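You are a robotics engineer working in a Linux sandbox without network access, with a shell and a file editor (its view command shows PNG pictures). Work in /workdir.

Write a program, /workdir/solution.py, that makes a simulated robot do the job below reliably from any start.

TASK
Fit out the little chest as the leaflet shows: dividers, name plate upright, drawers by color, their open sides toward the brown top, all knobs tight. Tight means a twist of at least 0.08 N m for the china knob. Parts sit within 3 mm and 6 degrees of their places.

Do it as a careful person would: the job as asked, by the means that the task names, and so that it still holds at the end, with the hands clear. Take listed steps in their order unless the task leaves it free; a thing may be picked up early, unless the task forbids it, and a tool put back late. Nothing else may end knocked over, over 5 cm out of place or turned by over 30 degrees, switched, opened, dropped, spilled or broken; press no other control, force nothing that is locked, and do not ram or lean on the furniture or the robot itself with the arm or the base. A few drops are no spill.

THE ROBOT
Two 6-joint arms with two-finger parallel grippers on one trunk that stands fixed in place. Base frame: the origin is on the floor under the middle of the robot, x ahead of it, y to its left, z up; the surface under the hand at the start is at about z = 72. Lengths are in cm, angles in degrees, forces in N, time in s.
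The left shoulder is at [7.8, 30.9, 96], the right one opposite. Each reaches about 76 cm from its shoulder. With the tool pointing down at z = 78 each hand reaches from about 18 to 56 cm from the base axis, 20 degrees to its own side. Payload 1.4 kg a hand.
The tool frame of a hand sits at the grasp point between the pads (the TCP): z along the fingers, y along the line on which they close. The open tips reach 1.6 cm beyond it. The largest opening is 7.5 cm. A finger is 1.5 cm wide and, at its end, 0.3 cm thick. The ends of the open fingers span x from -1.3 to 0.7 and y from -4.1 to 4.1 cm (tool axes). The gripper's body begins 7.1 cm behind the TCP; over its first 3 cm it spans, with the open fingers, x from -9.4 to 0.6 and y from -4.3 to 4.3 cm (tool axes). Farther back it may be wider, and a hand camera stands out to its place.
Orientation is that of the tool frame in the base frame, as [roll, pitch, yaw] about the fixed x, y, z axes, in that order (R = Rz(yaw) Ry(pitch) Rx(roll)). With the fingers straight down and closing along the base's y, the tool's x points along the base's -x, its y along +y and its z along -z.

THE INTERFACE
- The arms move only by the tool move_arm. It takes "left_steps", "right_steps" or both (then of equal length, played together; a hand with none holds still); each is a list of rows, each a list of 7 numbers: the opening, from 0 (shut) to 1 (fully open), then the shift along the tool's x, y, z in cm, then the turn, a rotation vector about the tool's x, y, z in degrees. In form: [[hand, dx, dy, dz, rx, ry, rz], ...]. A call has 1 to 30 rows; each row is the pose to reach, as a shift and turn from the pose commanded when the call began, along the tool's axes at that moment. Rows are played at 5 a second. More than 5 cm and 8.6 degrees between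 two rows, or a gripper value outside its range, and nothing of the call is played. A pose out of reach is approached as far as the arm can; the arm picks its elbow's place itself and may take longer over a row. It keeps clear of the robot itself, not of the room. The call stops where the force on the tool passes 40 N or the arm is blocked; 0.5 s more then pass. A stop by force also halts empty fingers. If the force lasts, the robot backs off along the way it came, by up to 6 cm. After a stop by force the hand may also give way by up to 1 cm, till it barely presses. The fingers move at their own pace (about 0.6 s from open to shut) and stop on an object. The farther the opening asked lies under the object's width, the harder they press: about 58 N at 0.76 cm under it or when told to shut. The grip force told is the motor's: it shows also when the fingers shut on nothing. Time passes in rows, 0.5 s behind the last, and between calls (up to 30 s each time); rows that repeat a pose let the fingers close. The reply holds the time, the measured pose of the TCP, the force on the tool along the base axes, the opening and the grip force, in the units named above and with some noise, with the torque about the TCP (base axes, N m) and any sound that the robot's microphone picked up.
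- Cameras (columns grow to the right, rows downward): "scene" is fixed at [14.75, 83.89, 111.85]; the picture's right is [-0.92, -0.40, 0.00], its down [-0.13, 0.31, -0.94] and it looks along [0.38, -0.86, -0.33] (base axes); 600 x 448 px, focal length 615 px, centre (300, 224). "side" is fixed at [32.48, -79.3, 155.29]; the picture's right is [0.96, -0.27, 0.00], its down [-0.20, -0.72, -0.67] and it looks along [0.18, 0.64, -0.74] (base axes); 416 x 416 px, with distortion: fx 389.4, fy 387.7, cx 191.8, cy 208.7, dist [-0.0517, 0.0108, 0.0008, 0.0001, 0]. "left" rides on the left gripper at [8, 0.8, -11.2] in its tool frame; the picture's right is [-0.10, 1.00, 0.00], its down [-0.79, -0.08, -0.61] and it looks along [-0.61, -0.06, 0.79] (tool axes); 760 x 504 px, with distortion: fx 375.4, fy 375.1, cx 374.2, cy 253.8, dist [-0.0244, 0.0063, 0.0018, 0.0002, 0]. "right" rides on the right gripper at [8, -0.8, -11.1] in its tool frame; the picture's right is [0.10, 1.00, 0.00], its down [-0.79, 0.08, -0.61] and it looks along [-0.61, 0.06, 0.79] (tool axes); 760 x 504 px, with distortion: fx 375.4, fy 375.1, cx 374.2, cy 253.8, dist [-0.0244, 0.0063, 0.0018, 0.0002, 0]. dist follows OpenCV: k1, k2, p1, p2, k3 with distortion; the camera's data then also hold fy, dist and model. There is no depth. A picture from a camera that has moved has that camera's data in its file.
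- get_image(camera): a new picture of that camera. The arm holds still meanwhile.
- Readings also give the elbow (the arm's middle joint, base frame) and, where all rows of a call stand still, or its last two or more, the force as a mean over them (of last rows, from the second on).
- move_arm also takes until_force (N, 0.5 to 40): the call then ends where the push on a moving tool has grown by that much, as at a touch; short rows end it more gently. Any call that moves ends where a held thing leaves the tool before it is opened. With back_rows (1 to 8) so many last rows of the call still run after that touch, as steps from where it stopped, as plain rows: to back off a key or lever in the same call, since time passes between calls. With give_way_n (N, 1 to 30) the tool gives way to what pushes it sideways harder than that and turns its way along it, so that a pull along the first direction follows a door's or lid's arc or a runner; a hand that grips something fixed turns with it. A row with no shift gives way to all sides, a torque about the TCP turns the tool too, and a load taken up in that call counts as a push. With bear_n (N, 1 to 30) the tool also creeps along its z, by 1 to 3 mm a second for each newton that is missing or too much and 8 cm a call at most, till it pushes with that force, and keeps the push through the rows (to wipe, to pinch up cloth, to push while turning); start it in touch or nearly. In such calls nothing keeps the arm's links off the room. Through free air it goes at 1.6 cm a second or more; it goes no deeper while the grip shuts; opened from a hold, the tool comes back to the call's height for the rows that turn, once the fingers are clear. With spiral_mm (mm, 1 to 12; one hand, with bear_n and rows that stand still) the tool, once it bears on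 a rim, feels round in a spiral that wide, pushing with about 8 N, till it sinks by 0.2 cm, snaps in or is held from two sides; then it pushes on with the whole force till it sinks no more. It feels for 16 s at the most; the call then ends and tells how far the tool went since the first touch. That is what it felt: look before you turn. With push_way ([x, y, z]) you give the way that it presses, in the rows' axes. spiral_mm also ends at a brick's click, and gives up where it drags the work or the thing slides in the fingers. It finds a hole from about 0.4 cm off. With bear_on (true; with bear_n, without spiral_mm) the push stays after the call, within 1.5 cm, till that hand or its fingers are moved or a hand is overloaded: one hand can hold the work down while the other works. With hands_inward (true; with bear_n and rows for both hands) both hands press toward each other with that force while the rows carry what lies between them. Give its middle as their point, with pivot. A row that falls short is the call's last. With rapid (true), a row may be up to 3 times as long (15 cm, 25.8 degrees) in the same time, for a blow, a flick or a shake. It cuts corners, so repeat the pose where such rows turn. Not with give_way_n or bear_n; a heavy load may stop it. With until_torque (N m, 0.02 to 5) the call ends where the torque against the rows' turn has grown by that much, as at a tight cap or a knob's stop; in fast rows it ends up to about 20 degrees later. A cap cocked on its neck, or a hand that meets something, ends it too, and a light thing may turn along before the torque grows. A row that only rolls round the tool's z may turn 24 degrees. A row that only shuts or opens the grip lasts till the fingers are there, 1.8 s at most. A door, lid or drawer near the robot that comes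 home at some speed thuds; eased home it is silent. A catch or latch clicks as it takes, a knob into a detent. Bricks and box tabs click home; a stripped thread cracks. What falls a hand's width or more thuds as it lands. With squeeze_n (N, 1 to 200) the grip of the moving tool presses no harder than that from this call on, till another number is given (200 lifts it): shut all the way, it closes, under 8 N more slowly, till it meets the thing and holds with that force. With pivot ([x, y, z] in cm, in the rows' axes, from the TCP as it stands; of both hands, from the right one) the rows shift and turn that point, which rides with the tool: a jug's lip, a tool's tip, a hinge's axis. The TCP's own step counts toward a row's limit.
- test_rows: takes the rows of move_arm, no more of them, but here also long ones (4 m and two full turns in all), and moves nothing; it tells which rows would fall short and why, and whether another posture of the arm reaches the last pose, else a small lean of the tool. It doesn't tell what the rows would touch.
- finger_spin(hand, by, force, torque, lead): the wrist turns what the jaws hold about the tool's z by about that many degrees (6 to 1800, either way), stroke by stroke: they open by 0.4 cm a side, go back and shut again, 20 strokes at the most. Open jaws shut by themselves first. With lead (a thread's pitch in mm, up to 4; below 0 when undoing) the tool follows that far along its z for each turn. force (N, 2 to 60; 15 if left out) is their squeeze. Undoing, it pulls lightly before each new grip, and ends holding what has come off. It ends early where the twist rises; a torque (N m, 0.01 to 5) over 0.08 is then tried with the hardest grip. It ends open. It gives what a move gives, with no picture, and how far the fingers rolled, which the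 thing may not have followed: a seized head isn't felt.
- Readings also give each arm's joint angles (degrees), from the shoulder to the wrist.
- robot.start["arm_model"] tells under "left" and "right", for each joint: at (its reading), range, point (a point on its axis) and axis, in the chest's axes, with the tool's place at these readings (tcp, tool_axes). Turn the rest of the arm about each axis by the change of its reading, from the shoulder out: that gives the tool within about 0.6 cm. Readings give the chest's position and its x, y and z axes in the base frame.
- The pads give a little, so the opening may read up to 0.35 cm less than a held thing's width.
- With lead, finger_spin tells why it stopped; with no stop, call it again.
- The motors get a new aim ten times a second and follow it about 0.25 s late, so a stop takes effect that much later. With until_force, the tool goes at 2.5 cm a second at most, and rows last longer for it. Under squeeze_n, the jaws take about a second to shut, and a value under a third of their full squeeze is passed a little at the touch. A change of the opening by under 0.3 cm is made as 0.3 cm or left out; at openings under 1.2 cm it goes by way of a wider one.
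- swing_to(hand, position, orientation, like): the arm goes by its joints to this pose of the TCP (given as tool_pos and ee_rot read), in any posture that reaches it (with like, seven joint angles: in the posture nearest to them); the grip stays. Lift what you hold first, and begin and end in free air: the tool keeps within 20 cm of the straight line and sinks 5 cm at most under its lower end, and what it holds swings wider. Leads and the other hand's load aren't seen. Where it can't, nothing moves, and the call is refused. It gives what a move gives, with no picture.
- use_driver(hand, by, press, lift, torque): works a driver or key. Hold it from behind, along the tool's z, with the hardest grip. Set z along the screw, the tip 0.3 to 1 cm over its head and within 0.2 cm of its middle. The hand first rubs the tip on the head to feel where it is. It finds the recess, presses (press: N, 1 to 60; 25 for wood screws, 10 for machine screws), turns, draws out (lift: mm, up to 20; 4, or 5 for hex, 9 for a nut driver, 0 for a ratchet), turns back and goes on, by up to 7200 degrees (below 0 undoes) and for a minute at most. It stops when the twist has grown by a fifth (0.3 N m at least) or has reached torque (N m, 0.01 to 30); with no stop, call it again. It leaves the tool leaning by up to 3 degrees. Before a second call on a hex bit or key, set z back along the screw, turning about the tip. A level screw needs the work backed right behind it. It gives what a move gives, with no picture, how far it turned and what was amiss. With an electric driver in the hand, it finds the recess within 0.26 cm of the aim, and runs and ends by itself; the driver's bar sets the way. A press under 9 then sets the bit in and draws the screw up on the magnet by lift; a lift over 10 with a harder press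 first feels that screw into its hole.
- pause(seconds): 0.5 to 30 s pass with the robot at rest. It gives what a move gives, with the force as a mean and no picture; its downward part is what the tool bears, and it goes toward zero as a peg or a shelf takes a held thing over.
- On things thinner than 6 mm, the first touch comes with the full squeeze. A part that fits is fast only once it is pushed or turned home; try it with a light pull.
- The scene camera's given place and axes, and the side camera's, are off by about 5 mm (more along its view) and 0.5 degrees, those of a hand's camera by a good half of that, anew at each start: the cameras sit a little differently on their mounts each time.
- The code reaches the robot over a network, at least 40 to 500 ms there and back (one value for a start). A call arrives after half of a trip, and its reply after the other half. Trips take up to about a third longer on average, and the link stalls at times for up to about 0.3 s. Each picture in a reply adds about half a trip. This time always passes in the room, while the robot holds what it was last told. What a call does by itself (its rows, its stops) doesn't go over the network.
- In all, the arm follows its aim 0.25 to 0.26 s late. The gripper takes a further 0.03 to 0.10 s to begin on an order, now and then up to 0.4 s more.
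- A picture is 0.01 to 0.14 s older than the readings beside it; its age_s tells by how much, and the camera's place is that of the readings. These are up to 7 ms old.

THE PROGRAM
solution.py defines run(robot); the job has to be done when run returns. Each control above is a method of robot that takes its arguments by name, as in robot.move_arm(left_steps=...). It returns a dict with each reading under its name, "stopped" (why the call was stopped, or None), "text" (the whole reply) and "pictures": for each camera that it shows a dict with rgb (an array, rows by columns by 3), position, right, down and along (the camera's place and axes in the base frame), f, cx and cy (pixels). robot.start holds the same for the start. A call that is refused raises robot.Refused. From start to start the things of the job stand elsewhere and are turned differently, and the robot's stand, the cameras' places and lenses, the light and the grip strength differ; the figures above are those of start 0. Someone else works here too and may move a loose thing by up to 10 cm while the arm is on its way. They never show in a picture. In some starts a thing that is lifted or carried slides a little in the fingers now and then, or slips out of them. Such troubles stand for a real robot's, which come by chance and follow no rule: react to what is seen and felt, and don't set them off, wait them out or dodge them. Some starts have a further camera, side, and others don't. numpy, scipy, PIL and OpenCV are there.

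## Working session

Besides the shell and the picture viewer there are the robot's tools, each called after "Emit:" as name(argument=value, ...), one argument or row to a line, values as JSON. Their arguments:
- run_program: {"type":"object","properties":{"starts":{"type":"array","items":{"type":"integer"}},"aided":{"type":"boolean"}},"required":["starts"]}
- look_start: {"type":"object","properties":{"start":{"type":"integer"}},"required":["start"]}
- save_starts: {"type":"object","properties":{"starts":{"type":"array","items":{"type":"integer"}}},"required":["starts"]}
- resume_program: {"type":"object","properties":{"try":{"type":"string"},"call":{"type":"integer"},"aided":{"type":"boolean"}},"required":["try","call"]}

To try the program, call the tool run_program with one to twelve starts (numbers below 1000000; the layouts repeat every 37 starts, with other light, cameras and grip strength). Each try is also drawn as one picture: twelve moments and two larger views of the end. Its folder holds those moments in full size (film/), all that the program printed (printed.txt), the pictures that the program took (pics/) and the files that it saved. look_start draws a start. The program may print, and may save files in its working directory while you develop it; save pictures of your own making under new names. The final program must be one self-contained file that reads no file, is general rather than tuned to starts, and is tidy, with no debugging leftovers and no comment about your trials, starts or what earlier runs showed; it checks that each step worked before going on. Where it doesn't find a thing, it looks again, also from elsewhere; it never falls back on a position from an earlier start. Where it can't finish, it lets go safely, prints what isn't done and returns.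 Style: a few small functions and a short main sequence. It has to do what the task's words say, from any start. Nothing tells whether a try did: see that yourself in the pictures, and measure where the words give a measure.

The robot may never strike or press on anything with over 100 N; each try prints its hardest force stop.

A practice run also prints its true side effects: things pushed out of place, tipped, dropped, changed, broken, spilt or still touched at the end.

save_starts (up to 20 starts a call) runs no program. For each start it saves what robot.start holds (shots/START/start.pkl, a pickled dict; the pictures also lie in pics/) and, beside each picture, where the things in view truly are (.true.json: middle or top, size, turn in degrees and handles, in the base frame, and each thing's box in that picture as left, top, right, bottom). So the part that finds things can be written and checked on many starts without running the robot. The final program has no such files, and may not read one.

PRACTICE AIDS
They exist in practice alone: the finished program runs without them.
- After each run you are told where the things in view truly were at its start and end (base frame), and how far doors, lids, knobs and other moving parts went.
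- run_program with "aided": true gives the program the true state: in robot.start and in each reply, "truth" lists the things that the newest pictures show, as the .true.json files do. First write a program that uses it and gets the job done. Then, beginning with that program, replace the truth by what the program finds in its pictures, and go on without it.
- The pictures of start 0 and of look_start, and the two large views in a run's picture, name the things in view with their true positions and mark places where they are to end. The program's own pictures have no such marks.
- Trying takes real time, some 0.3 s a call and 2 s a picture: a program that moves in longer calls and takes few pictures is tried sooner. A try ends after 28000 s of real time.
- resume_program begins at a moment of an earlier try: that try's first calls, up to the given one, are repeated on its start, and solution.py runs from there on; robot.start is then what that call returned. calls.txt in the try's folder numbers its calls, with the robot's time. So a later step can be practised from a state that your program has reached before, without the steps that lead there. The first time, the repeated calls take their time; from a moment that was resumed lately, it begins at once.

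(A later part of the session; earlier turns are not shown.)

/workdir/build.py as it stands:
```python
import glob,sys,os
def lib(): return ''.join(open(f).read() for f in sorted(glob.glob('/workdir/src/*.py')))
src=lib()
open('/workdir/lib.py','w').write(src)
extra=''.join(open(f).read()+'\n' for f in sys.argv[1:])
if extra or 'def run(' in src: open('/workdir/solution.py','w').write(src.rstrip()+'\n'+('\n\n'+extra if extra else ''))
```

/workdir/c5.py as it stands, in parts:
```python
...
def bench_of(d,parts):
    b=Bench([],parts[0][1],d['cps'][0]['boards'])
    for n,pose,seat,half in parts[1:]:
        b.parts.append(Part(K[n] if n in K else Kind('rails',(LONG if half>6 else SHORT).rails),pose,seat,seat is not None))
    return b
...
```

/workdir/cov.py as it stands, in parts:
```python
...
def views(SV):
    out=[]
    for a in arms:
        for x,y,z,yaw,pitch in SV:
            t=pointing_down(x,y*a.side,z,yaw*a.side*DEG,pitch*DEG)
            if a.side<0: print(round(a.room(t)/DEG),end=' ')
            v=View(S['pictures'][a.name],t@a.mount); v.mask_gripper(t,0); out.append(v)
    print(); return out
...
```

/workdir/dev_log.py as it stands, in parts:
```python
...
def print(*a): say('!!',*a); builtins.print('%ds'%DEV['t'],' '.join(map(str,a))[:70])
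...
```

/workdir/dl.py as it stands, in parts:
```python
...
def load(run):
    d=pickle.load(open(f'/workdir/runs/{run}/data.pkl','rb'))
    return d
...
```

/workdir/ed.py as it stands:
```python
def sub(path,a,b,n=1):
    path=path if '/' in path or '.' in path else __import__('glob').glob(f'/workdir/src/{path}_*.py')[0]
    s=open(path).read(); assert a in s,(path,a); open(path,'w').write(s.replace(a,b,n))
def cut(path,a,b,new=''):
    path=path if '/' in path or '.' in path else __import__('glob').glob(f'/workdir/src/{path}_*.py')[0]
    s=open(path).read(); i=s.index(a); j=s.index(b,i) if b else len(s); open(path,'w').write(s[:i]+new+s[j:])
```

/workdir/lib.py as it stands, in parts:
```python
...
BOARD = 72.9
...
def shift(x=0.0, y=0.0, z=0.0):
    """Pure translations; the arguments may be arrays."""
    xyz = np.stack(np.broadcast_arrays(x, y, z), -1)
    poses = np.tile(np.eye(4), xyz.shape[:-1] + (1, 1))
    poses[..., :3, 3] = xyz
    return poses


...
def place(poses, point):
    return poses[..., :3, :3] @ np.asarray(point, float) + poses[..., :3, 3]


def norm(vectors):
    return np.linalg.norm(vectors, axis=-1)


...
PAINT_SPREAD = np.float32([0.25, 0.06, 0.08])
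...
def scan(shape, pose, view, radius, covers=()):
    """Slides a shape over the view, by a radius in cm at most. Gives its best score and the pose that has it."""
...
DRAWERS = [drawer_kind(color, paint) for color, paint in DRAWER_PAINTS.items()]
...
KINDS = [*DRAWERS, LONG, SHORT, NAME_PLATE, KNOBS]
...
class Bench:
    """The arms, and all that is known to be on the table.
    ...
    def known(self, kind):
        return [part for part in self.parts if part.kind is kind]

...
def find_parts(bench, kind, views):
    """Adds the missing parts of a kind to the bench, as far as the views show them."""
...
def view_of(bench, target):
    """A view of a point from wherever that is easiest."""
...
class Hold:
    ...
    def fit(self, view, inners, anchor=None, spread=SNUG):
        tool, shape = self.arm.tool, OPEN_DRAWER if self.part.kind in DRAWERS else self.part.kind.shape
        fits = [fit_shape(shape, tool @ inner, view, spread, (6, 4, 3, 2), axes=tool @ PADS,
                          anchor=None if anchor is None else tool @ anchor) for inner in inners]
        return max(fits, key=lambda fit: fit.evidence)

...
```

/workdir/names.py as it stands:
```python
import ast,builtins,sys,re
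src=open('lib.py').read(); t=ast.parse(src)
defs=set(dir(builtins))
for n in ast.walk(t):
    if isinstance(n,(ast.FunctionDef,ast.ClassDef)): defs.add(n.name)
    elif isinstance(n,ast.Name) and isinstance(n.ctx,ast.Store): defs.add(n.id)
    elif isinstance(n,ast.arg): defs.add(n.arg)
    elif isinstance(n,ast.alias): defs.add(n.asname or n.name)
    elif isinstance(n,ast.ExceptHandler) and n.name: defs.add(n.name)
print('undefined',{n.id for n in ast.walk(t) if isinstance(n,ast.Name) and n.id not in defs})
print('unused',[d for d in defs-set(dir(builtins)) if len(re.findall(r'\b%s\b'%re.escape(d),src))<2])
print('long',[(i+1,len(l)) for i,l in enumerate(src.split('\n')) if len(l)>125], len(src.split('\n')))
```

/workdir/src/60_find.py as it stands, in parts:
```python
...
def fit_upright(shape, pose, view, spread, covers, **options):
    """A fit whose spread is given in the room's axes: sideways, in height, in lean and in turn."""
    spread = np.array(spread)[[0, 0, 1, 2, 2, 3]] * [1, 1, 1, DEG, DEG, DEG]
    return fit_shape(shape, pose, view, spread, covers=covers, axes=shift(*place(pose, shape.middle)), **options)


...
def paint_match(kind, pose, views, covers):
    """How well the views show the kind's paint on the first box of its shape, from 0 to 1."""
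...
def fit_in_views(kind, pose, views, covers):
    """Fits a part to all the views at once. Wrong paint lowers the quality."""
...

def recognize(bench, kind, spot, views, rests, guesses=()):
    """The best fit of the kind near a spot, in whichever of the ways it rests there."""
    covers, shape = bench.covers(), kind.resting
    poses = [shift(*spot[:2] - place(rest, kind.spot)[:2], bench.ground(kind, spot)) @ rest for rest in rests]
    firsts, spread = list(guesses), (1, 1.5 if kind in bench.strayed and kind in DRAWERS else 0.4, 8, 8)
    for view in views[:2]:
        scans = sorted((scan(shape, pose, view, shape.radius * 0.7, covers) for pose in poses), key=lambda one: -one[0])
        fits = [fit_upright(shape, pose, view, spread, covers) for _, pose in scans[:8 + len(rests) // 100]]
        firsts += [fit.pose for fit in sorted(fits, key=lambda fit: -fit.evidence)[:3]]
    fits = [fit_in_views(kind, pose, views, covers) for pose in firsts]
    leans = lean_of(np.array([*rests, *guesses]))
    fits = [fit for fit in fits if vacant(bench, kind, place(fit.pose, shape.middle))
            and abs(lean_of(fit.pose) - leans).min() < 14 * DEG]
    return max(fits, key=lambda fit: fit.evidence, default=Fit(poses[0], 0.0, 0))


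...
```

View /workdir/v/m.png

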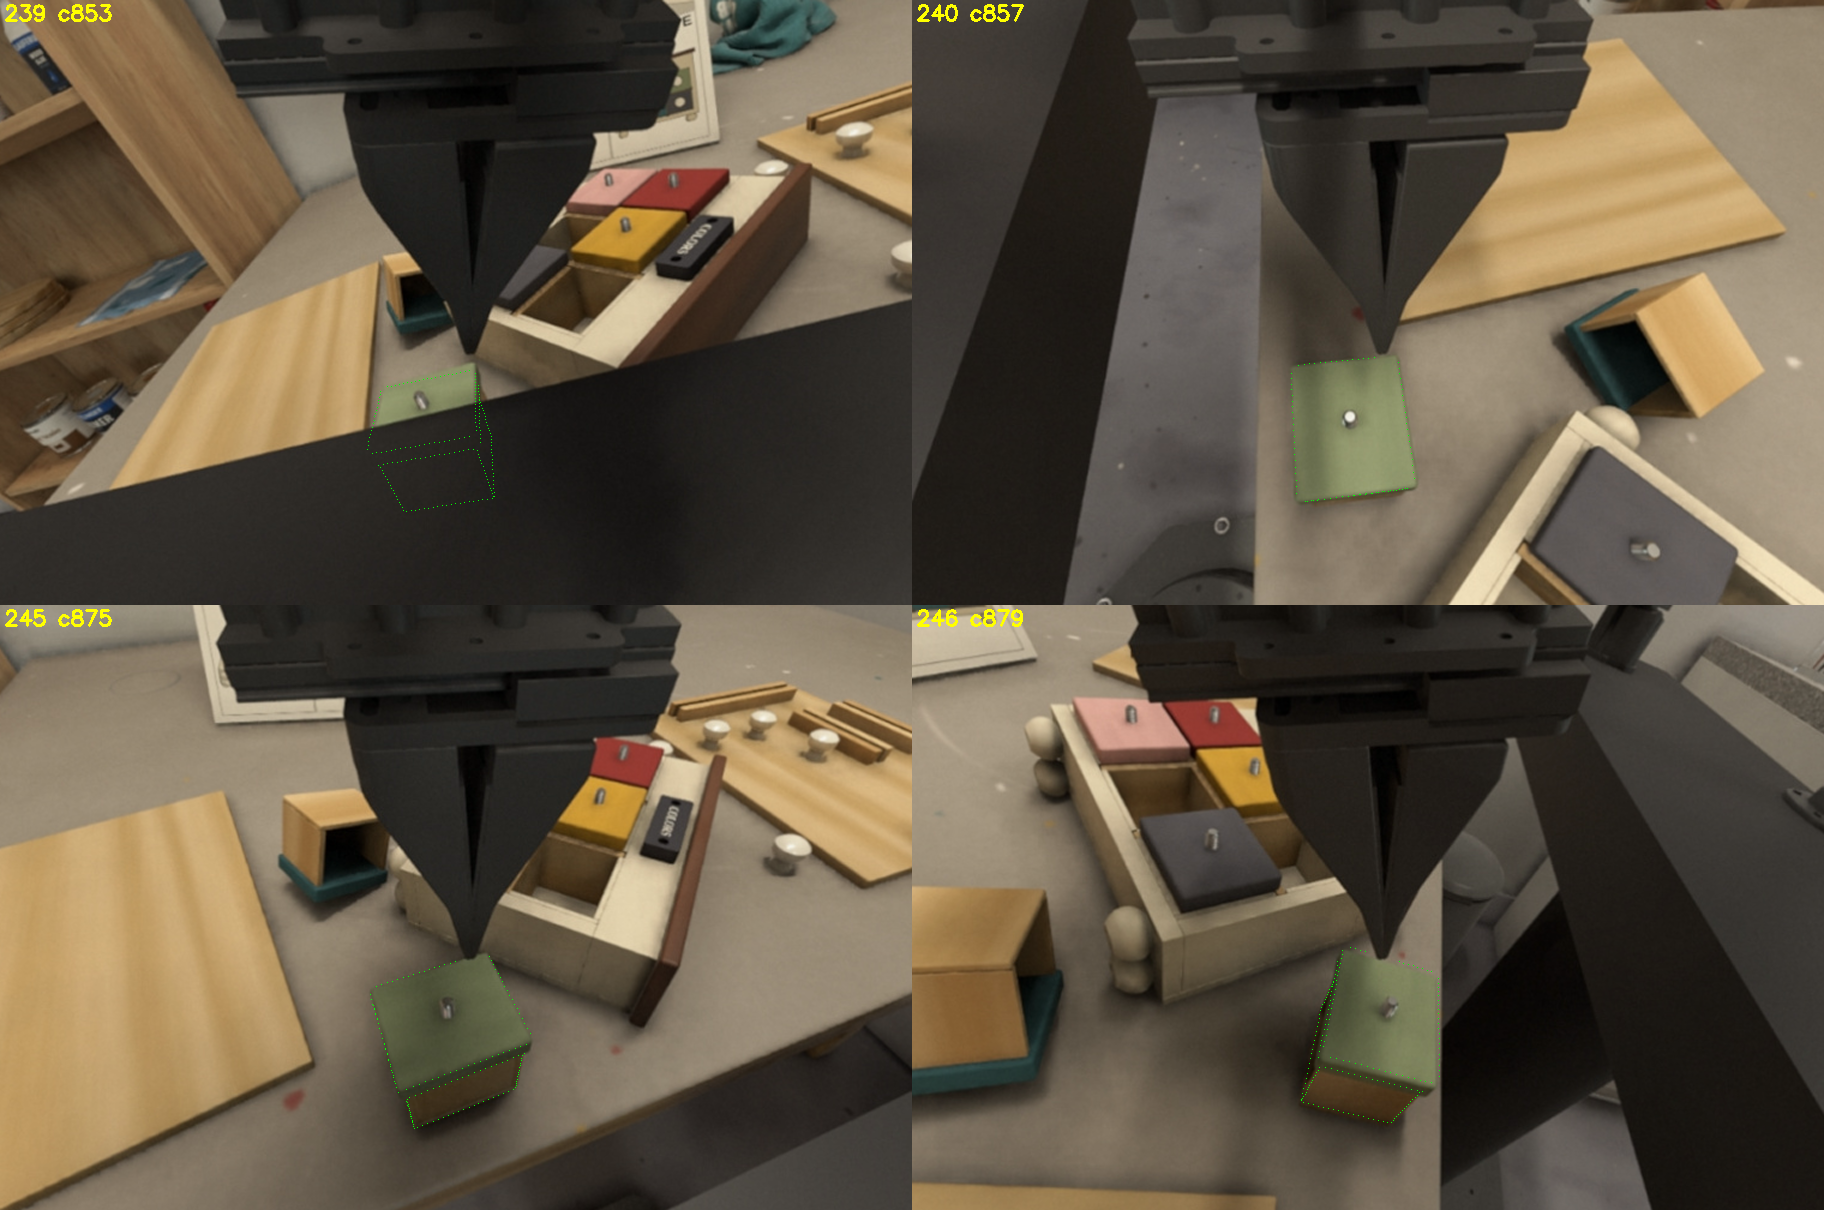

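```bash
cd /workdir; python - <<'E'
from ed import *
cut('60','def recognize','    fits = [fit_in_views(kind, pose, views, covers) for pose in firsts]','''def likely_poses(kind, poses, view, spread, covers):
    """Of poses that are roughly in place, the few that fit a view's edges best and don't have the wrong paint."""
    shape = kind.resting
    scans = sorted((scan(shape, pose, view, shape.radius * 0.7, covers) for pose in poses), key=lambda one: -one[0])
    fits = [fit_upright(shape, pose, view, spread, covers) for _, pose in scans[:8 + len(poses) // 25]]
    fits.sort(key=lambda fit: (paint_match(kind, fit.pose, [view], covers) < 0.2, -fit.evidence))
    return [fit.pose for fit in fits[:3]]


def recognize(bench, kind, spot, views, rests, guesses=()):
    """The best fit of the kind near a spot, in whichever of the ways it rests there.
    A drawer on the chest may have sunk part way into a cell."""
    covers, shape = bench.covers(), kind.shape
    ground, spread = bench.ground(kind, spot), (1, 0.4, 8, 8)
    if kind in DRAWERS and ground > BOARD:
        ground, spread = ground - 1.7, (1, 1.5, 8, 8)
    poses = [shift(*spot[:2] - place(rest, kind.spot)[:2], ground) @ rest for rest in rests]
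    firsts = [*guesses, *(pose for view in views[:2] for pose in likely_poses(kind, poses, view, spread, covers))]
''')
E
sed -n '/^def likely_poses/,/^def vacant/p' src/60_find.py; python build.py dev_log.py; time python t12.py | grep -v spots
```

```text
def likely_poses(kind, poses, view, spread, covers):
    """Of poses that are roughly in place, the few that fit a view's edges best and don't have the wrong paint."""
    shape = kind.resting
    scans = sorted((scan(shape, pose, view, shape.radius * 0.7, covers) for pose in poses), key=lambda one: -one[0])
    fits = [fit_upright(shape, pose, view, spread, covers) for _, pose in scans[:8 + len(poses) // 25]]
    fits.sort(key=lambda fit: (paint_match(kind, fit.pose, [view], covers) < 0.2, -fit.evidence))
    return [fit.pose for fit in fits[:3]]


def recognize(bench, kind, spot, views, rests, guesses=()):
    """The best fit of the kind near a spot, in whichever of the ways it rests there.
    A drawer on the chest may have sunk part way into a cell."""
    covers, shape = bench.covers(), kind.shape
    ground, spread = bench.ground(kind, spot), (1, 0.4, 8, 8)
    if kind in DRAWERS and ground > BOARD:
        ground, spread = ground - 1.7, (1, 1.5, 8, 8)
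    poses = [shift(*spot[:2] - place(rest, kind.spot)[:2], ground) @ rest for rest in rests]
    firsts = [*guesses, *(pose for view in views[:2] for pose in likely_poses(kind, poses, view, spread, covers))]
    fits = [fit_in_views(kind, pose, views, covers) for pose in firsts]
    leans = lean_of(np.array([*rests, *guesses]))
    fits = [fit for fit in fits if vacant(bench, kind, place(fit.pose, shape.middle))
            and abs(lean_of(fit.pose) - leans).min() < 14 * DEG]
    return max(fits, key=lambda fit: fit.evidence, default=Fit(poses[0], 0.0, 0))


def vacant(bench, kind, point):
041_start136 red drawer [158, 159] [([46.6, -0.7, 79.2], 9, 111)]
  -> [42.73 -7.83 77.07] 136 132 q0.00
  22s
041_start136 red drawer [160, 161, 162, 163] [([46.6, -0.7, 79.2], 9, 111)]
  34s
041_start136 grey drawer [203, 204] [([36.1, 28.6, 75.0], -49, 161)]
  20s
041_start136 grey drawer [205, 206, 207, 208] [([36.1, 28.6, 75.0], -49, 161)]
  -> [39.87  7.07 79.52] 129 98 q0.61
  19s
041_start136 grey drawer [205, 206, 207, 208, 209, 210, 211, 212] [([36.1, 28.6, 75.0], -49, 161)]
  -> [ 74.89 -11.74  74.55] -17 29 q0.63
  34s
041_start127 teal drawer [148, 149] [([35.0, -3.8, 78.9], -115, 38)]
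  -> [33.86 -3.87 79.48] 64 37 q0.57
  24s
041_start147 teal drawer [200, 201] [([41.2, 22.9, 75.0], -66, 161)]
  0s
041_start147 teal drawer [202, 203, 204, 205] [([41.2, 22.9, 75.0], -66, 161)]
  -> [41.49 22.89 75.57] 114 160 q0.73
  13s
041_start147 teal drawer [278, 279, 280, 281] [([41.2, 22.9, 75.0], -66, 161)]
  -> [41.31 23.02 75.79] -66 162 q0.73
  10s
041_start147 green drawer [185, 186] [([48.5, 26.4, 75.0], -33, 158)]
  -> [49.   26.73 75.55] 147 159 q0.73
  10s
041_start147 green drawer [239, 240] [([25.5, 20.2, 75.1], -89, 0)]
  11s
040_start129 yellow drawer [168, 169] []
  -> [50.65 21.54 75.4 ] -75 41 q0.77
  11s
040_start129 yellow drawer [205, 206] []
  -> [50.67 21.46 75.36] -75 42 q0.83
  11s
real	3m41.685s
user	3m40.115s
sys	0m0.692s
```

```bash
cd /workdir; cat > t14.py <<'E'
from c5 import *
for run in sys.argv[1:]:
    d=load(run); cp=d['cps'][0]
    E=[e for e in d['log'] if e['call']<=cp['call'] and e['masked']]
    V=[view_of(d,e) for e in E]
    for v,e in zip(V,E): v.white=d['white'][e['h']]
    b=Bench([],cp['parts'][0][1],cp['boards']); t=time.time()
    for k in KINDS: find_parts(b,k,V)
    old=bench_of(d,cp['parts'])
    print(run,len(V),len(b.parts),len(old.parts),'%.0fs'%(time.time()-t),[(p.kind.name,round(x,1)) for p in b.parts for x in [min([norm(p.middle-o.middle) for o in old.known(p.kind)] or [99])] if x>0.4])
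E
python t14.py 040_start119 040_start120 040_start130 040_start132 > v/a.txt & python t14.py 040_start134 040_start133 041_start147 041_start142 > v/b.txt; wait; cat v/a.txt v/b.txt; python names.py
```

```text
040_start119 28 17 17 32s [('short divider', np.float64(1.1))]
040_start120 28 16 16 34s []
040_start130 28 17 17 49s []
040_start132 28 17 17 41s []
040_start134 28 17 17 31s []
040_start133 28 17 17 37s []
041_start147 28 17 17 38s []
041_start142 28 17 17 43s []
undefined set()
unused ['run']
long [(110, 127), (278, 126)] 2171
```

```bash
cd /workdir; sed -n '110p;278p' lib.py; cat src/00_head.py; sed -n 1,200p src/10_geometry.py | sed -n 70,95p
```

```text
    beyond = np.array([np.maximum(low - along, along - high) for low, high, along in zip(*bounds, np.moveaxis(points, -1, 0))])
        like, like_table = (np.exp(-0.5 * np.square(one / PAINT_SPREAD).sum(2)) for one in (tones - np.float32(paint), tones))
"""Fits out the little color chest: dividers, name plate, drawers and knobs.

Lengths are in cm and angles in radians; a pose is a 4 x 4 matrix in the base frame.
"""
import contextlib
import copy
import itertools
from collections.abc import Callable
from dataclasses import dataclass
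from functools import cache, lru_cache

import cv2
import numpy as np
from scipy.optimize import least_squares
from scipy.spatial import ConvexHull
from scipy.spatial.transform import Rotation

DEG = np.pi / 180
TABLE = 72.0
BOARD = 72.9


class Trouble(Exception):
    """A step didn't work."""




def blend(start, end, parts):
    """Poses that lie the given parts of the way from start to end."""
    return start @ from_twist(np.outer(parts, to_twist(invert(start) @ end)))


def grid(*axes):
    """All combinations of the values, as one flat array for each axis."""
    return [values.ravel() for values in np.meshgrid(*axes, indexing="ij")]


def outside(bounds, points):
    """How far outside a box the points lie."""
    beyond = np.array([np.maximum(low - along, along - high) for low, high, along in zip(*bounds, np.moveaxis(points, -1, 0))])
    return np.sqrt(np.square(np.maximum(beyond, 0)).sum(0)) + np.minimum(beyond.max(0), 0)


def penalty(room, least, enough):
    """A cost that is 0 with enough room, 4 with the least that will do, and infinite below that."""
    return np.where(room < least, np.inf, 4 * (np.maximum(enough - room, 0) / (enough - least)) ** 2)


# ---------------------------------------------------------------- the arm's build

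SHOULDER = 2.0
```

```bash
cd /workdir; python - <<'E'
from ed import *
sub('10','''    beyond = np.array([np.maximum(low - along, along - high) for low, high, along in zip(*bounds, np.moveaxis(points, -1, 0))])
''','''    by_axis = zip(*bounds, np.moveaxis(points, -1, 0))
    beyond = np.array([np.maximum(low - along, along - high) for low, high, along in by_axis])
''')
sub('20','''        like, like_table = (np.exp(-0.5 * np.square(one / PAINT_SPREAD).sum(2)) for one in (tones - np.float32(paint), tones))
''','''        like, like_table = (np.exp(-0.5 * np.square(off / PAINT_SPREAD).sum(2))
                            for off in (tones - np.float32(paint), tones))
''')
E
python build.py dev_log.py; python names.py; rm -rf src_bak6; cp -r src src_bak6; df -h /workdir | tail -1
```

```text
undefined set()
unused ['run']
long [] 2173
/dev/vda        252G  9.2G   72G  12% /
```

Emit:
run_program(
  starts=[148,149,150,153,154,155,158,160,161,162],
)

```text
start 148: the program ran to its end; ended at 2946 s after 1388 calls; force stops 0; side effects: none; picture: runs/042_start148/film.png
truly, at the start (base frame, cm): little chest frame middle [52.5, -4.6, 74.9], turned 28.0 degrees; long divider middle [62.7, -36.5, 75.1], turned -90.0 degrees; short divider middle [53.0, -40.0, 75.1], turned 0.0 degrees; short divider middle [53.0, -45.3, 75.1], turned 0.0 degrees; name plate middle [51.8, -52.8, 72.5], turned 156.0 degrees; red mini drawer middle [47.7, 18.7, 76.0], turned -32.0 degrees; yellow mini drawer middle [64.5, 25.9, 76.0], turned -84.0 degrees; green mini drawer middle [41.9, 38.4, 75.6], turned -151.0 degrees; pink mini drawer middle [63.6, 17.0, 76.0], turned -122.0 degrees; teal mini drawer middle [53.7, 28.5, 76.0], turned 85.0 degrees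; grey mini drawer middle [34.1, 23.5, 75.1], turned -169.0 degrees; china knob middle [54.6, -23.1, 73.2], turned -81.0 degrees; china knob middle [56.5, -33.8, 74.1], turned 0.0 degrees; china knob middle [50.0, -24.7, 73.2], turned 148.0 degrees; china knob middle [49.5, -33.8, 74.1], turned 0.0 degrees; china knob middle [44.8, -25.6, 74.1], turned 166.0 degrees
truly, at the end (base frame, cm): little chest frame middle [42.1, -9.5, 74.9], turned 26.0 degrees; long divider middle [42.4, -10.2, 74.8], turned 26.0 degrees; short divider middle [39.7, -11.5, 74.8], turned 116.0 degrees; short divider middle [45.2, -8.9, 74.8], turned 116.0 degrees; name plate middle [39.5, -4.1, 77.6], turned 25.0 degrees; red mini drawer middle [36.1, -10.5, 76.0], turned 26.0 degrees; yellow mini drawer middle [41.4, -7.9, 76.0], turned 26.0 degrees; green mini drawer middle [46.7, -5.3, 76.0], turned 26.0 degrees; pink mini drawer middle [38.2, -15.0, 76.0], turned 27.0 degrees; teal mini drawer middle [43.5, -12.5, 76.0], turned 27.0 degrees; grey mini drawer middle [48.9, -9.9, 76.0], turned 27.0 degrees; china knob middle [46.7, -5.4, 79.4], turned 55.0 degrees; china knob middle [43.5, -12.4, 79.4], turned 19.0 degrees; china knob middle [41.4, -7.9, 79.4], turned 6.0 degrees; china knob middle [38.2, -15.0, 79.4], turned 133.0 degrees; china knob middle [36.1, -10.5, 79.4], turned -59.0 degrees
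281s short divider: the fingers didn't close on it
2307s knob: it doesn't go in
2946s The chest is fitted out.
2946s END real 4066s pics 341 open 0

start 149: the program ran to its end; ended at 1485 s after 645 calls; force stops 0; side effects: none; picture: runs/042_start149/film.png
truly, at the start (base frame, cm): little chest frame middle [38.6, 11.4, 74.9], turned -90.0 degrees; long divider middle [52.5, -22.3, 75.1], turned -87.0 degrees; short divider middle [43.0, -26.2, 75.1], turned 3.0 degrees; short divider middle [43.2, -31.5, 75.1], turned 3.0 degrees; name plate middle [25.6, -30.1, 73.0], turned 47.0 degrees; red mini drawer middle [40.1, 33.7, 76.0], turned -87.0 degrees; yellow mini drawer middle [48.9, 51.9, 75.7], turned -134.0 degrees; green mini drawer middle [26.2, 40.8, 76.0], turned -125.0 degrees; pink mini drawer middle [48.3, 30.5, 76.0], turned -120.0 degrees; teal mini drawer middle [40.5, 43.6, 76.0], turned 98.0 degrees; grey mini drawer middle [32.3, 31.5, 76.0], turned -2.0 degrees; china knob middle [45.3, -7.8, 73.2], turned -99.0 degrees; china knob middle [46.2, -19.9, 74.1], turned 3.0 degrees; china knob middle [45.8, -4.6, 73.2], turned -169.0 degrees; china knob middle [37.0, -23.5, 74.1], turned 109.0 degrees; china knob middle [35.3, -4.1, 73.2], turned 3.0 degrees
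truly, at the end (base frame, cm): little chest frame middle [34.9, 8.1, 74.9], turned -105.0 degrees; long divider middle [34.2, 8.3, 74.8], turned -105.0 degrees; short divider middle [47.5, -1.4, 72.2], turned 0.0 degrees; short divider middle [33.4, 5.4, 74.8], turned -15.0 degrees; name plate middle [25.5, -30.1, 73.0], turned 47.0 degrees; red mini drawer middle [40.1, 33.7, 76.0], turned -87.0 degrees; yellow mini drawer middle [48.9, 51.9, 75.7], turned -134.0 degrees; green mini drawer middle [26.2, 40.8, 76.0], turned -125.0 degrees; pink mini drawer middle [48.3, 30.5, 76.0], turned -120.0 degrees; teal mini drawer middle [40.5, 43.6, 76.0], turned 98.0 degrees; grey mini drawer middle [32.3, 31.5, 76.0], turned -2.0 degrees; china knob middle [45.3, -7.8, 73.2], turned -99.0 degrees; china knob middle [46.2, -19.9, 74.1], turned 3.0 degrees; china knob middle [45.7, -5.3, 73.2], turned -167.0 degrees; china knob middle [37.0, -23.5, 74.1], turned 109.0 degrees; china knob middle [35.3, -4.1, 73.2], turned 3.0 degrees
540s short divider: it doesn't enter the grooves
676s SEARCH short divider
921s short divider: it can't be made out
1008s SEARCH short divider
1067s short divider: it can't be made out
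1089s SEARCH short divider
1406s SEARCH short divider
1485s SEARCH short divider
1485s SystemError('too many troubles')
1485s END real 2062s pics 183 open 14

start 150: the program ran to its end; ended at 2916 s after 1194 calls; force stops 0; side effects: none; picture: runs/042_start150/film.png
truly, at the start (base frame, cm): little chest frame middle [48.9, 4.6, 74.9], turned -178.0 degrees; long divider middle [57.6, -27.0, 75.1], turned -88.0 degrees; short divider middle [48.0, -30.8, 75.1], turned 2.0 degrees; short divider middle [48.2, -36.1, 75.1], turned 2.0 degrees; name plate middle [37.2, -38.3, 73.4], turned -124.0 degrees; red mini drawer middle [47.4, 28.1, 76.0], turned -93.0 degrees; yellow mini drawer middle [57.6, 42.3, 76.0], turned 75.0 degrees; green mini drawer middle [39.7, 44.0, 76.0], turned 24.0 degrees; pink mini drawer middle [57.4, 19.9, 75.7], turned -67.0 degrees; teal mini drawer middle [47.8, 38.1, 76.0], turned 87.0 degrees; grey mini drawer middle [38.4, 25.6, 76.0], turned -9.0 degrees; china knob middle [46.5, -12.6, 73.2], turned -153.0 degrees; china knob middle [50.5, -27.1, 74.1], turned 46.0 degrees; china knob middle [34.9, 0.7, 73.2], turned 78.0 degrees; china knob middle [42.6, -28.2, 74.1], turned -165.0 degrees; china knob middle [32.7, -12.4, 73.2], turned -179.0 degrees
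truly, at the end (base frame, cm): little chest frame middle [37.3, 2.4, 74.9], turned -178.0 degrees; long divider middle [37.3, 3.1, 74.8], turned -178.0 degrees; short divider middle [40.3, 3.3, 74.8], turned 92.0 degrees; short divider middle [34.4, 3.1, 74.8], turned 92.0 degrees; name plate middle [37.5, -3.6, 77.6], turned -178.0 degrees; red mini drawer middle [43.2, 0.8, 76.0], turned -178.0 degrees; yellow mini drawer middle [37.4, 0.6, 76.0], turned -178.0 degrees; green mini drawer middle [31.5, 0.4, 76.0], turned -178.0 degrees; pink mini drawer middle [43.1, 5.9, 76.0], turned -177.0 degrees; teal mini drawer middle [37.3, 5.7, 76.0], turned -177.0 degrees; grey mini drawer middle [31.4, 5.5, 76.0], turned -177.0 degrees; china knob middle [37.4, 0.7, 79.4], turned -3.0 degrees; china knob middle [37.3, 5.7, 79.4], turned 123.0 degrees; china knob middle [31.4, 5.5, 79.4], turned -121.0 degrees; china knob middle [43.1, 5.9, 79.4], turned -49.0 degrees; china knob middle [43.2, 0.9, 79.4], turned -149.0 degrees
735s yellow drawer: stopped in row 1 (left hand): the held thing left the t
2916s The chest is fitted out.
2916s END real 3829s pics 285 open 0

start 153: the program ran to its end; ended at 2670 s after 1142 calls; force stops 0; side effects: none; picture: runs/042_start153/film.png
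truly, at the start (base frame, cm): little chest frame middle [42.9, 5.0, 74.9], turned -7.0 degrees; long divider middle [52.7, -21.5, 75.1], turned -90.0 degrees; short divider middle [43.0, -25.0, 75.1], turned 0.0 degrees; short divider middle [43.0, -30.3, 75.1], turned 0.0 degrees; name plate middle [32.0, -27.5, 73.4], turned -90.0 degrees; red mini drawer middle [41.5, 33.5, 76.0], turned -90.0 degrees; yellow mini drawer middle [51.4, 47.5, 76.0], turned 151.0 degrees; green mini drawer middle [36.0, 53.5, 75.1], turned 0.0 degrees; pink mini drawer middle [52.5, 35.7, 76.0], turned -95.0 degrees; teal mini drawer middle [41.5, 43.5, 76.0], turned 90.0 degrees; grey mini drawer middle [28.6, 35.2, 76.0], turned 31.0 degrees; china knob middle [41.8, -7.9, 73.2], turned 157.0 degrees; china knob middle [46.8, -21.5, 74.1], turned 28.0 degrees; china knob middle [41.4, -15.4, 74.1], turned 49.0 degrees; china knob middle [39.1, -22.1, 74.1], turned 93.0 degrees; china knob middle [25.7, 0.4, 73.2], turned -27.0 degrees
truly, at the end (base frame, cm): little chest frame middle [38.9, 4.5, 74.9], turned -8.0 degrees; short divider middle [35.8, 4.2, 74.8], turned 82.0 degrees; short divider middle [41.6, 3.4, 74.8], turned 82.0 degrees; name plate middle [39.7, 10.6, 77.6], turned -7.0 degrees; red mini drawer middle [33.3, 7.2, 76.0], turned -8.0 degrees; yellow mini drawer middle [39.1, 6.3, 76.0], turned -8.0 degrees; green mini drawer middle [45.0, 5.5, 76.0], turned -8.0 degrees; pink mini drawer middle [32.6, 2.1, 76.0], turned -8.0 degrees; teal mini drawer middle [38.4, 1.3, 76.0], turned -8.0 degrees; grey mini drawer middle [44.2, 0.4, 76.0], turned -6.0 degrees; china knob middle [33.3, 7.1, 79.4], turned -38.0 degrees; china knob middle [38.4, 1.3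, 79.4], turned 116.0 degrees; china knob middle [44.9, 5.4, 79.4], turned -37.0 degrees; china knob middle [32.6, 2.1, 79.4], turned 146.0 degrees; china knob middle [39.1, 6.3, 79.4], turned 83.0 degrees; china knob middle [44.2, 0.4, 79.4], turned -164.0 degrees
2669s The chest is fitted out.
2669s END real 3571s pics 273 open 0

start 154: the program ran to its end; ended at 2971 s after 1335 calls; force stops 0; side effects: none; picture: runs/042_start154/film.png
truly, at the start (base frame, cm): little chest frame middle [53.6, 4.9, 74.9], turned 84.0 degrees; long divider middle [67.7, -27.4, 75.1], turned -92.0 degrees; short divider middle [57.9, -30.6, 75.1], turned -2.0 degrees; short divider middle [57.8, -35.9, 75.1], turned -2.0 degrees; name plate middle [48.9, -38.3, 73.3], turned 97.0 degrees; red mini drawer middle [57.8, 29.8, 76.0], turned -95.0 degrees; yellow mini drawer middle [69.2, 39.3, 76.0], turned -137.0 degrees; green mini drawer middle [46.4, 36.6, 76.0], turned 170.0 degrees; pink mini drawer middle [66.0, 21.8, 75.8], turned -102.0 degrees; teal mini drawer middle [54.9, 38.6, 76.0], turned 75.0 degrees; grey mini drawer middle [39.1, 20.7, 75.1], turned 69.0 degrees; china knob middle [61.0, -9.3, 73.2], turned 103.0 degrees; china knob middle [61.3, -21.8, 74.1], turned 107.0 degrees; china knob middle [55.1, -9.2, 73.2], turned -80.0 degrees; china knob middle [51.3, -26.7, 74.1], turned -109.0 degrees; china knob middle [38.9, -13.3, 73.2], turned -32.0 degrees
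truly, at the end (base frame, cm): little chest frame middle [45.9, 4.4, 74.9], turned 82.0 degrees; long divider middle [46.6, 4.3, 74.8], turned -98.0 degrees; short divider middle [46.2, 1.3, 74.8], turned -8.0 degrees; short divider middle [47.0, 7.2, 74.8], turned -8.0 degrees; name plate middle [39.9, 5.2, 77.6], turned 83.0 degrees; red mini drawer middle [43.3, -1.2, 76.0], turned 82.0 degrees; yellow mini drawer middle [44.1, 4.6, 76.0], turned 83.0 degrees; green mini drawer middle [44.9, 10.5, 76.0], turned 82.0 degrees; pink mini drawer middle [48.3, -1.9, 76.0], turned 83.0 degrees; teal mini drawer middle [49.1, 4.0, 76.0], turned 83.0 degrees; grey mini drawer middle [49.9, 9.8, 76.0], turned 84.0 degrees; china knob middle [44.9, 10.4, 79.4], turned -51.0 degrees; china knob middle [49.1, 4.0, 79.4], turned 146.0 degrees; china knob middle [43.4, -1.2, 79.4], turned 85.0 degrees; china knob middle [49.9, 9.8, 79.4], turned 180.0 degrees; china knob middle [44.1, 4.6, 79.4], turned 39.0 degrees
591s yellow drawer: no hand can take it there
2970s The chest is fitted out.
2970s END real 3853s pics 325 open 0

start 155: the program ran to its end; ended at 3102 s after 1324 calls; force stops 0; side effects: none; picture: runs/042_start155/film.png
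truly, at the start (base frame, cm): little chest frame middle [39.4, 7.6, 74.9], turned 106.0 degrees; long divider middle [52.7, -21.5, 75.1], turned -90.0 degrees; short divider middle [43.0, -25.0, 75.1], turned 0.0 degrees; short divider middle [43.0, -30.3, 75.1], turned 0.0 degrees; name plate middle [28.0, -35.7, 72.5], turned 75.0 degrees; red mini drawer middle [36.9, 36.0, 76.0], turned -83.0 degrees; yellow mini drawer middle [50.5, 51.0, 75.7], turned 54.0 degrees; green mini drawer middle [27.9, 41.8, 76.0], turned -56.0 degrees; pink mini drawer middle [52.0, 39.4, 76.0], turned -68.0 degrees; teal mini drawer middle [41.5, 43.5, 76.0], turned 90.0 degrees; grey mini drawer middle [33.4, 24.1, 75.1], turned -1.0 degrees; china knob middle [46.0, -11.2, 74.1], turned 110.0 degrees; china knob middle [44.7, -21.5, 74.1], turned -83.0 degrees; china knob middle [37.1, -8.1, 73.2], turned 140.0 degrees; china knob middle [39.4, -21.5, 74.1], turned -103.0 degrees; china knob middle [27.6, -8.4, 73.2], turned -5.0 degrees
truly, at the end (base frame, cm): little chest frame middle [35.9, 5.7, 74.9], turned 108.0 degrees; long divider middle [36.6, 5.9, 74.8], turned -72.0 degrees; short divider middle [37.5, 3.2, 74.8], turned 18.0 degrees; short divider middle [35.7, 8.7, 74.8], turned 18.0 degrees; name plate middle [30.1, 3.9, 77.6], turned 108.0 degrees; red mini drawer middle [36.0, -0.4, 76.0], turned 108.0 degrees; yellow mini drawer middle [34.2, 5.2, 76.0], turned 108.0 degrees; green mini drawer middle [32.4, 10.8, 76.0], turned 108.0 degrees; pink mini drawer middle [40.8, 1.2, 76.0], turned 110.0 degrees; teal mini drawer middle [39.0, 6.7, 76.0], turned 109.0 degrees; grey mini drawer middle [37.2, 12.3, 76.0], turned 110.0 degrees; china knob middle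 [32.4, 10.8, 79.4], turned -86.0 degrees; china knob middle [37.2, 12.3, 79.4], turned 99.0 degrees; china knob middle [36.0, -0.4, 79.4], turned -77.0 degrees; china knob middle [39.0, 6.7, 79.4], turned -25.0 degrees; china knob middle [34.2, 5.2, 79.4], turned 55.0 degrees
1975s knob: it doesn't go in
3101s The chest is fitted out.
3101s END real 4252s pics 325 open 0

start 158: the program ran to its end; ended at 2685 s after 1134 calls; force stops 0; side effects: none; picture: runs/042_start158/film.png
truly, at the start (base frame, cm): little chest frame middle [41.2, 0.9, 74.9], turned -96.0 degrees; long divider middle [57.7, -26.5, 75.1], turned -90.0 degrees; short divider middle [48.0, -30.0, 75.1], turned 0.0 degrees; short divider middle [48.0, -35.3, 75.1], turned 0.0 degrees; name plate middle [41.0, -46.3, 72.5], turned -164.0 degrees; red mini drawer middle [44.4, 30.6, 76.0], turned -8.0 degrees; yellow mini drawer middle [55.3, 44.2, 76.0], turned 20.0 degrees; green mini drawer middle [30.8, 37.6, 75.6], turned 36.0 degrees; pink mini drawer middle [59.4, 24.5, 76.0], turned 161.0 degrees; teal mini drawer middle [47.4, 38.8, 76.0], turned 91.0 degrees; grey mini drawer middle [34.4, 27.8, 76.0], turned -140.0 degrees; china knob middle [51.1, -13.5, 73.2], turned -142.0 degrees; china knob middle [51.5, -23.8, 74.1], turned 0.0 degrees; china knob middle [44.5, -18.3, 74.1], turned 0.0 degrees; china knob middle [46.0, -22.5, 74.1], turned -17.0 degrees; china knob middle [29.1, -18.4, 73.2], turned 139.0 degrees
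truly, at the end (base frame, cm): little chest frame middle [41.0, 0.7, 74.9], turned -95.0 degrees; long divider middle [40.3, 0.8, 74.8], turned -95.0 degrees; short divider middle [40.5, 3.7, 74.8], turned -5.0 degrees; short divider middle [40.0, -2.1, 74.8], turned -5.0 degrees; name plate middle [47.1, 0.2, 77.6], turned -94.0 degrees; red mini drawer middle [43.3, 6.4, 76.0], turned -95.0 degrees; yellow mini drawer middle [42.8, 0.6, 76.0], turned -95.0 degrees; green mini drawer middle [42.3, -5.3, 76.0], turned -95.0 degrees; pink mini drawer middle [38.2, 6.9, 76.0], turned -94.0 degrees; teal mini drawer middle [37.7, 1.0, 76.0], turned -94.0 degrees; grey mini drawer middle [37.2, -4.9, 76.0], turned -93.0 degrees; china knob middle [43.2, 6.4, 79.4], turned -127.0 degrees; china knob middle [37.8, 1.0, 79.4], turned 152.0 degrees; china knob middle [42.8, 0.6, 79.4], turned 149.0 degrees; china knob middle [38.2, 6.9, 79.4], turned 139.0 degrees; china knob middle [42.3, -5.3, 79.4], turned -139.0 degrees
2685s The chest is fitted out.
2685s END real 3634s pics 273 open 0

start 160: the program ran to its end; ended at 3191 s after 1502 calls; force stops 0; side effects: none; picture: runs/042_start160/film.png
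truly, at the start (base frame, cm): little chest frame middle [36.2, 15.3, 74.9], turned 29.0 degrees; long divider middle [47.7, -16.5, 75.1], turned -90.0 degrees; short divider middle [38.0, -20.0, 75.1], turned 0.0 degrees; short divider middle [38.0, -25.3, 75.1], turned 0.0 degrees; name plate middle [31.3, -34.1, 72.5], turned -29.0 degrees; red mini drawer middle [35.3, 38.0, 76.0], turned -97.0 degrees; yellow mini drawer middle [48.7, 59.0, 74.4], turned 171.0 degrees; green mini drawer middle [26.3, 57.8, 75.6], turned 66.0 degrees; pink mini drawer middle [46.6, 34.4, 76.0], turned -170.0 degrees; teal mini drawer middle [36.6, 47.9, 76.0], turned 83.0 degrees; grey mini drawer middle [20.4, 44.9, 75.7], turned 123.0 degrees; china knob middle [40.2, -1.3, 73.2], turned -31.0 degrees; china knob middle [41.5, -13.8, 74.1], turned 0.0 degrees; china knob middle [31.3, -9.6, 74.1], turned 176.0 degrees; china knob middle [34.5, -13.8, 74.1], turned 0.0 degrees; china knob middle [20.8, -2.5, 73.2], turned 66.0 degrees
truly, at the end (base frame, cm): little chest frame middle [34.6, 9.0, 74.9], turned 45.0 degrees; long divider middle [35.1, 8.5, 74.8], turned -135.0 degrees; short divider middle [33.0, 6.4, 74.8], turned 135.0 degrees; short divider middle [37.2, 10.6, 74.8], turned -45.0 degrees; name plate middle [30.2, 13.3, 77.6], turned 45.0 degrees; red mini drawer middle [29.2, 6.1, 76.0], turned 45.0 degrees; yellow mini drawer middle [33.3, 10.3, 76.0], turned 46.0 degrees; green mini drawer middle [37.4, 14.5, 76.0], turned 46.0 degrees; pink mini drawer middle [32.8, 2.5, 76.0], turned 46.0 degrees; teal mini drawer middle [36.9, 6.6, 76.0], turned 46.0 degrees; grey mini drawer middle [41.1, 10.9, 76.0], turned 47.0 degrees; china knob middle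 [29.2, 6.1, 79.4], turned 172.0 degrees; china knob middle [36.8, 6.7, 79.4], turned 159.0 degrees; china knob middle [33.3, 10.2, 79.4], turned 26.0 degrees; china knob middle [32.8, 2.5, 79.4], turned 160.0 degrees; china knob middle [37.4, 14.5, 79.4], turned 155.0 degrees
507s red drawer: stopped in row 3 (left hand): the held thing left the tool
574s yellow drawer: the fingers met something
1336s knob: the fingers met something
1525s knob: it doesn't go in
2293s knob: it doesn't go in
3191s The chest is fitted out.
3191s END real 4400s pics 373 open 0

start 161: the program ran to its end; ended at 2384 s after 1117 calls; force stops 0; side effects: none; picture: runs/042_start161/film.png
truly, at the start (base frame, cm): little chest frame middle [44.8, 7.0, 74.9], turned -175.0 degrees; long divider middle [57.7, -26.5, 75.1], turned -90.0 degrees; short divider middle [48.0, -30.0, 75.1], turned 0.0 degrees; short divider middle [48.0, -35.3, 75.1], turned 0.0 degrees; name plate middle [29.2, -32.9, 72.5], turned -105.0 degrees; red mini drawer middle [46.1, 28.2, 76.0], turned -83.0 degrees; yellow mini drawer middle [53.8, 42.2, 76.0], turned 165.0 degrees; green mini drawer middle [37.5, 35.0, 76.0], turned -26.0 degrees; pink mini drawer middle [53.2, 28.2, 76.0], turned 1.0 degrees; teal mini drawer middle [44.9, 38.1, 76.0], turned 97.0 degrees; grey mini drawer middle [30.7, 25.3, 75.7], turned 122.0 degrees; china knob middle [49.6, -19.8, 74.1], turned -38.0 degrees; china knob middle [51.5, -23.8, 74.1], turned 0.0 degrees; china knob middle [47.4, -10.9, 73.2], turned 24.0 degrees; china knob middle [46.4, -24.4, 74.1], turned -49.0 degrees; china knob middle [39.7, -16.3, 74.1], turned 23.0 degrees
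truly, at the end (base frame, cm): little chest frame middle [36.9, -0.9, 74.9], turned 156.0 degrees; long divider middle [37.1, -0.2, 74.8], turned 156.0 degrees; short divider middle [39.9, -1.4, 74.8], turned 66.0 degrees; short divider middle [34.5, 1.0, 74.8], turned 66.0 degrees; name plate middle [34.4, -6.4, 77.6], turned 156.0 degrees; red mini drawer middle [41.5, -4.9, 76.0], turned 156.0 degrees; yellow mini drawer middle [36.2, -2.5, 76.0], turned 156.0 degrees; green mini drawer middle [30.8, -0.1, 76.0], turned 156.0 degrees; pink mini drawer middle [43.6, -0.3, 76.0], turned 157.0 degrees; teal mini drawer middle [38.2, 2.1, 76.0], turned 157.0 degrees; grey mini drawer middle [32.8, 4.5, 76.0], turned 158.0 degrees; china knob middle [30.8, -0.1, 79.4], turned 36.0 degrees; china knob middle [32.8, 4.5, 79.4], turned 158.0 degrees; china knob middle [41.5, -4.8, 79.4], turned -177.0 degrees; china knob middle [38.2, 2.1, 79.4], turned 101.0 degrees; china knob middle [36.2, -2.5, 79.4], turned 170.0 degrees
452s name plate: it isn't where it was
2383s The chest is fitted out.
2383s END real 3240s pics 268 open 0

start 162: the program ran to its end; ended at 3013 s after 1342 calls; force stops 0; side effects: none; picture: runs/042_start162/film.png
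truly, at the start (base frame, cm): little chest frame middle [47.9, 15.0, 74.9], turned -18.0 degrees; long divider middle [58.2, -17.8, 75.1], turned -91.0 degrees; short divider middle [48.5, -21.2, 75.1], turned -1.0 degrees; short divider middle [48.4, -26.5, 75.1], turned -1.0 degrees; name plate middle [41.9, -35.6, 72.5], turned -104.0 degrees; red mini drawer middle [46.5, 38.5, 76.0], turned -90.0 degrees; yellow mini drawer middle [53.3, 51.5, 76.0], turned -85.0 degrees; green mini drawer middle [39.8, 58.1, 75.1], turned 159.0 degrees; pink mini drawer middle [57.6, 27.3, 74.4], turned 17.0 degrees; teal mini drawer middle [46.5, 48.5, 76.0], turned 90.0 degrees; grey mini drawer middle [36.4, 42.1, 76.0], turned 9.0 degrees; china knob middle [50.5, -3.0, 73.2], turned -2.0 degrees; china knob middle [51.2, -12.3, 74.1], turned -140.0 degrees; china knob middle [42.6, -2.6, 73.2], turned -144.0 degrees; china knob middle [45.6, -13.4, 74.1], turned -154.0 degrees; china knob middle [37.6, -2.7, 73.2], turned 104.0 degrees
truly, at the end (base frame, cm): little chest frame middle [35.7, 10.1, 74.9], turned -3.0 degrees; long divider middle [35.6, 9.3, 74.8], turned 177.0 degrees; short divider middle [32.7, 9.5, 74.8], turned 87.0 degrees; short divider middle [38.5, 9.2, 74.8], turned 87.0 degrees; name plate middle [36.0, 16.2, 77.6], turned -3.0 degrees; red mini drawer middle [29.9, 12.2, 76.0], turned -1.0 degrees; yellow mini drawer middle [35.8, 11.8, 76.0], turned -3.0 degrees; green mini drawer middle [41.6, 11.5, 76.0], turned -3.0 degrees; pink mini drawer middle [29.6, 7.2, 76.0], turned -3.0 degrees; teal mini drawer middle [35.5, 6.8, 76.0], turned -3.0 degrees; grey mini drawer middle [41.3, 6.5, 76.0], turned -3.0 degrees; china knob middle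 [41.6, 11.5, 79.4], turned 37.0 degrees; china knob middle [41.3, 6.5, 79.4], turned 10.0 degrees; china knob middle [35.8, 11.8, 79.4], turned 27.0 degrees; china knob middle [35.5, 6.8, 79.4], turned 1.0 degrees; china knob middle [29.9, 12.2, 79.4], turned -60.0 degrees
1255s knob: it doesn't go in
3012s The chest is fitted out.
3012s END real 4079s pics 328 open 0
```

```bash
cd /workdir; sed -n '/CP 3/,$p' runs/042_start149/log.txt | cut -c1-190 | head -120
```

```text
265/578s CP 3 short divider
273/590s  close q0.08 vote inf pics [84, 85]
280/612s  close q0.79 vote inf pics [86, 87]
280/612s LOCATE short divider [ 43.4 -31.7  75.1] l0 y2 
280/612s  plan right w0.5 slant0 lean0 roll-6 room38 -> SEAT [33.3  5.4] l0
285/618s   sight #88 [ 0.04  0.11 -0.04] paint 0.99
287/620s   sight #89 [ 0.07  0.01 -0.03] paint 0.98
289/626s   grasped [ 0.1  -0.01  0.05  0.12  0.07 -0.14] gap 0.43
292/629s   held #90 q[0.88] [-0.2 -0.  -0.   0.  -0.1 -0.1] gap 0.43
295/635s   SIDE #91 [np.float64(0.74)] [-0.45 -0.06 -0.25 -0.4   4.18 -0.37]
300/644s    #92 off [-0.01  0.29  7.4   0.7  -8.34  0.84] cq0.88 [-0.   0.2 -0.3] q[0.78] [-0.1 -0.  -0.   0.1  4.3  0. ] 
302/649s    #93 off [-0.01 -0.27  6.29 -0.6  -8.51  0.31] cq0.87 [-0.  0. -0.] q[0.72] [-0.1 -0.  -0.   0.   3.9 -0. ] 
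304/655s    #94 off [ 0.19  0.05  4.91  0.18 -8.67  0.14] cq0.92 [-0.  -0.2  0.1]  
306/661s    #95 off [-0.07  0.03  3.75  0.19  1.26 -0.02] cq0.84 [ 0.  -0.  -0.2]  
307/665s    sink [-0.03  0.05  2.64  0.43  0.15 -0.18] 
308/667s    sink [-0.02  0.06  1.7   0.54  0.16 -0.17] 
309/670s    sink [ 0.01  0.06  0.89  0.14 -0.07 -0.18] 
310/672s    sink [-0.04  0.06  0.3   0.34  0.03 -0.17] 
310/672s   let go tz 0.00 [-0.3, -0.6, 1.4]
313/676s   HEIGHT #96 short divider 0.04 
313/676s DRAG [34.05  8.48] -105 None
313/676s CP 4 short divider
313/676s !! SEARCH short divider
386/843s  close q0.22 vote inf pics [114, 115]
394/862s  close q0.48 vote inf pics [116, 117]
402/882s  close q0.41 vote inf pics [118, 119]
410/898s  close q0.41 vote inf pics [120, 121]
418/921s  close q0.47 vote inf pics [122, 123]
418/921s !! short divider: it can't be made out
425/936s DRAG [33.88  8.46] -105 None
425/936s CP 5 short divider
433/955s  close q0.47 vote inf pics [125, 126]
439/970s  close q0.37 vote inf pics [127, 128]
446/991s  close q0.35 vote inf pics [129, 130]
454/1008s  close q0.47 vote inf pics [131, 132]
454/1008s !! SEARCH short divider
483/1067s  close q0.34 vote inf pics [138, 139]
483/1067s !! short divider: it can't be made out
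489/1089s DRAG [34.09  8.17] -105 None
489/1089s CP 6 short divider
489/1089s !! SEARCH short divider
601/1381s  close q0.06 vote inf pics [170, 171]
609/1406s  close q0.27 vote inf pics [172, 173]
609/1406s !! SEARCH short divider
637/1466s  close q0.36 vote inf pics [179, 180]
645/1485s  close q0.37 vote inf pics [181, 182]
645/1485s !! SEARCH short divider
Traceback (most recent call last):
  File "solution.py", line 2275, in run
    else: _run(robot)
          ~~~~^^^^^^^
  File "solution.py", line 2165, in run
    do_step(bench, step)
    ~~~~~~~^^^^^^^^^^^^^
  File "solution.py", line 2148, in do_step
    part = seated[0] if seated else fit_part(bench, kind, seat, step.insert)
                                    ~~~~~~~~^^^^^^^^^^^^^^^^^^^^^^^^^^^^^^^^
  File "solution.py", line 2214, in g
    r=f(*a,**k)
  File "solution.py", line 2125, in fit_part
    part = locate(bench, kind, part)
  File "solution.py", line 2214, in g
    r=f(*a,**k)
  File "solution.py", line 1586, in locate
    search(bench, kind, near)
    ~~~~~~^^^^^^^^^^^^^^^^^^^
  File "solution.py", line 2213, in g
    s=before(*a,**k) if before else None
      ~~~~~~^^^^^^^^
  File "solution.py", line 2227, in <lambda>
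    wrap(None,'search',None,lambda b,kind,near: (print('SEARCH',kind.name),_rc(b)))
                                                                           ~~~^^^
  File "solution.py", line 2239, in _rc
    if DEV['troubles']>globals().get('MAXT',7) or DEV['t']>4800: raise SystemError('too many troubles')
                                                                 ^^^^^^^^^^^^^^^^^^^^^^^^^^^^^^^^^^^^^^
SystemError: too many troubles
645/1485s !! SystemError('too many troubles')
645/1485s !! END real 2062s pics 183 open 14
```

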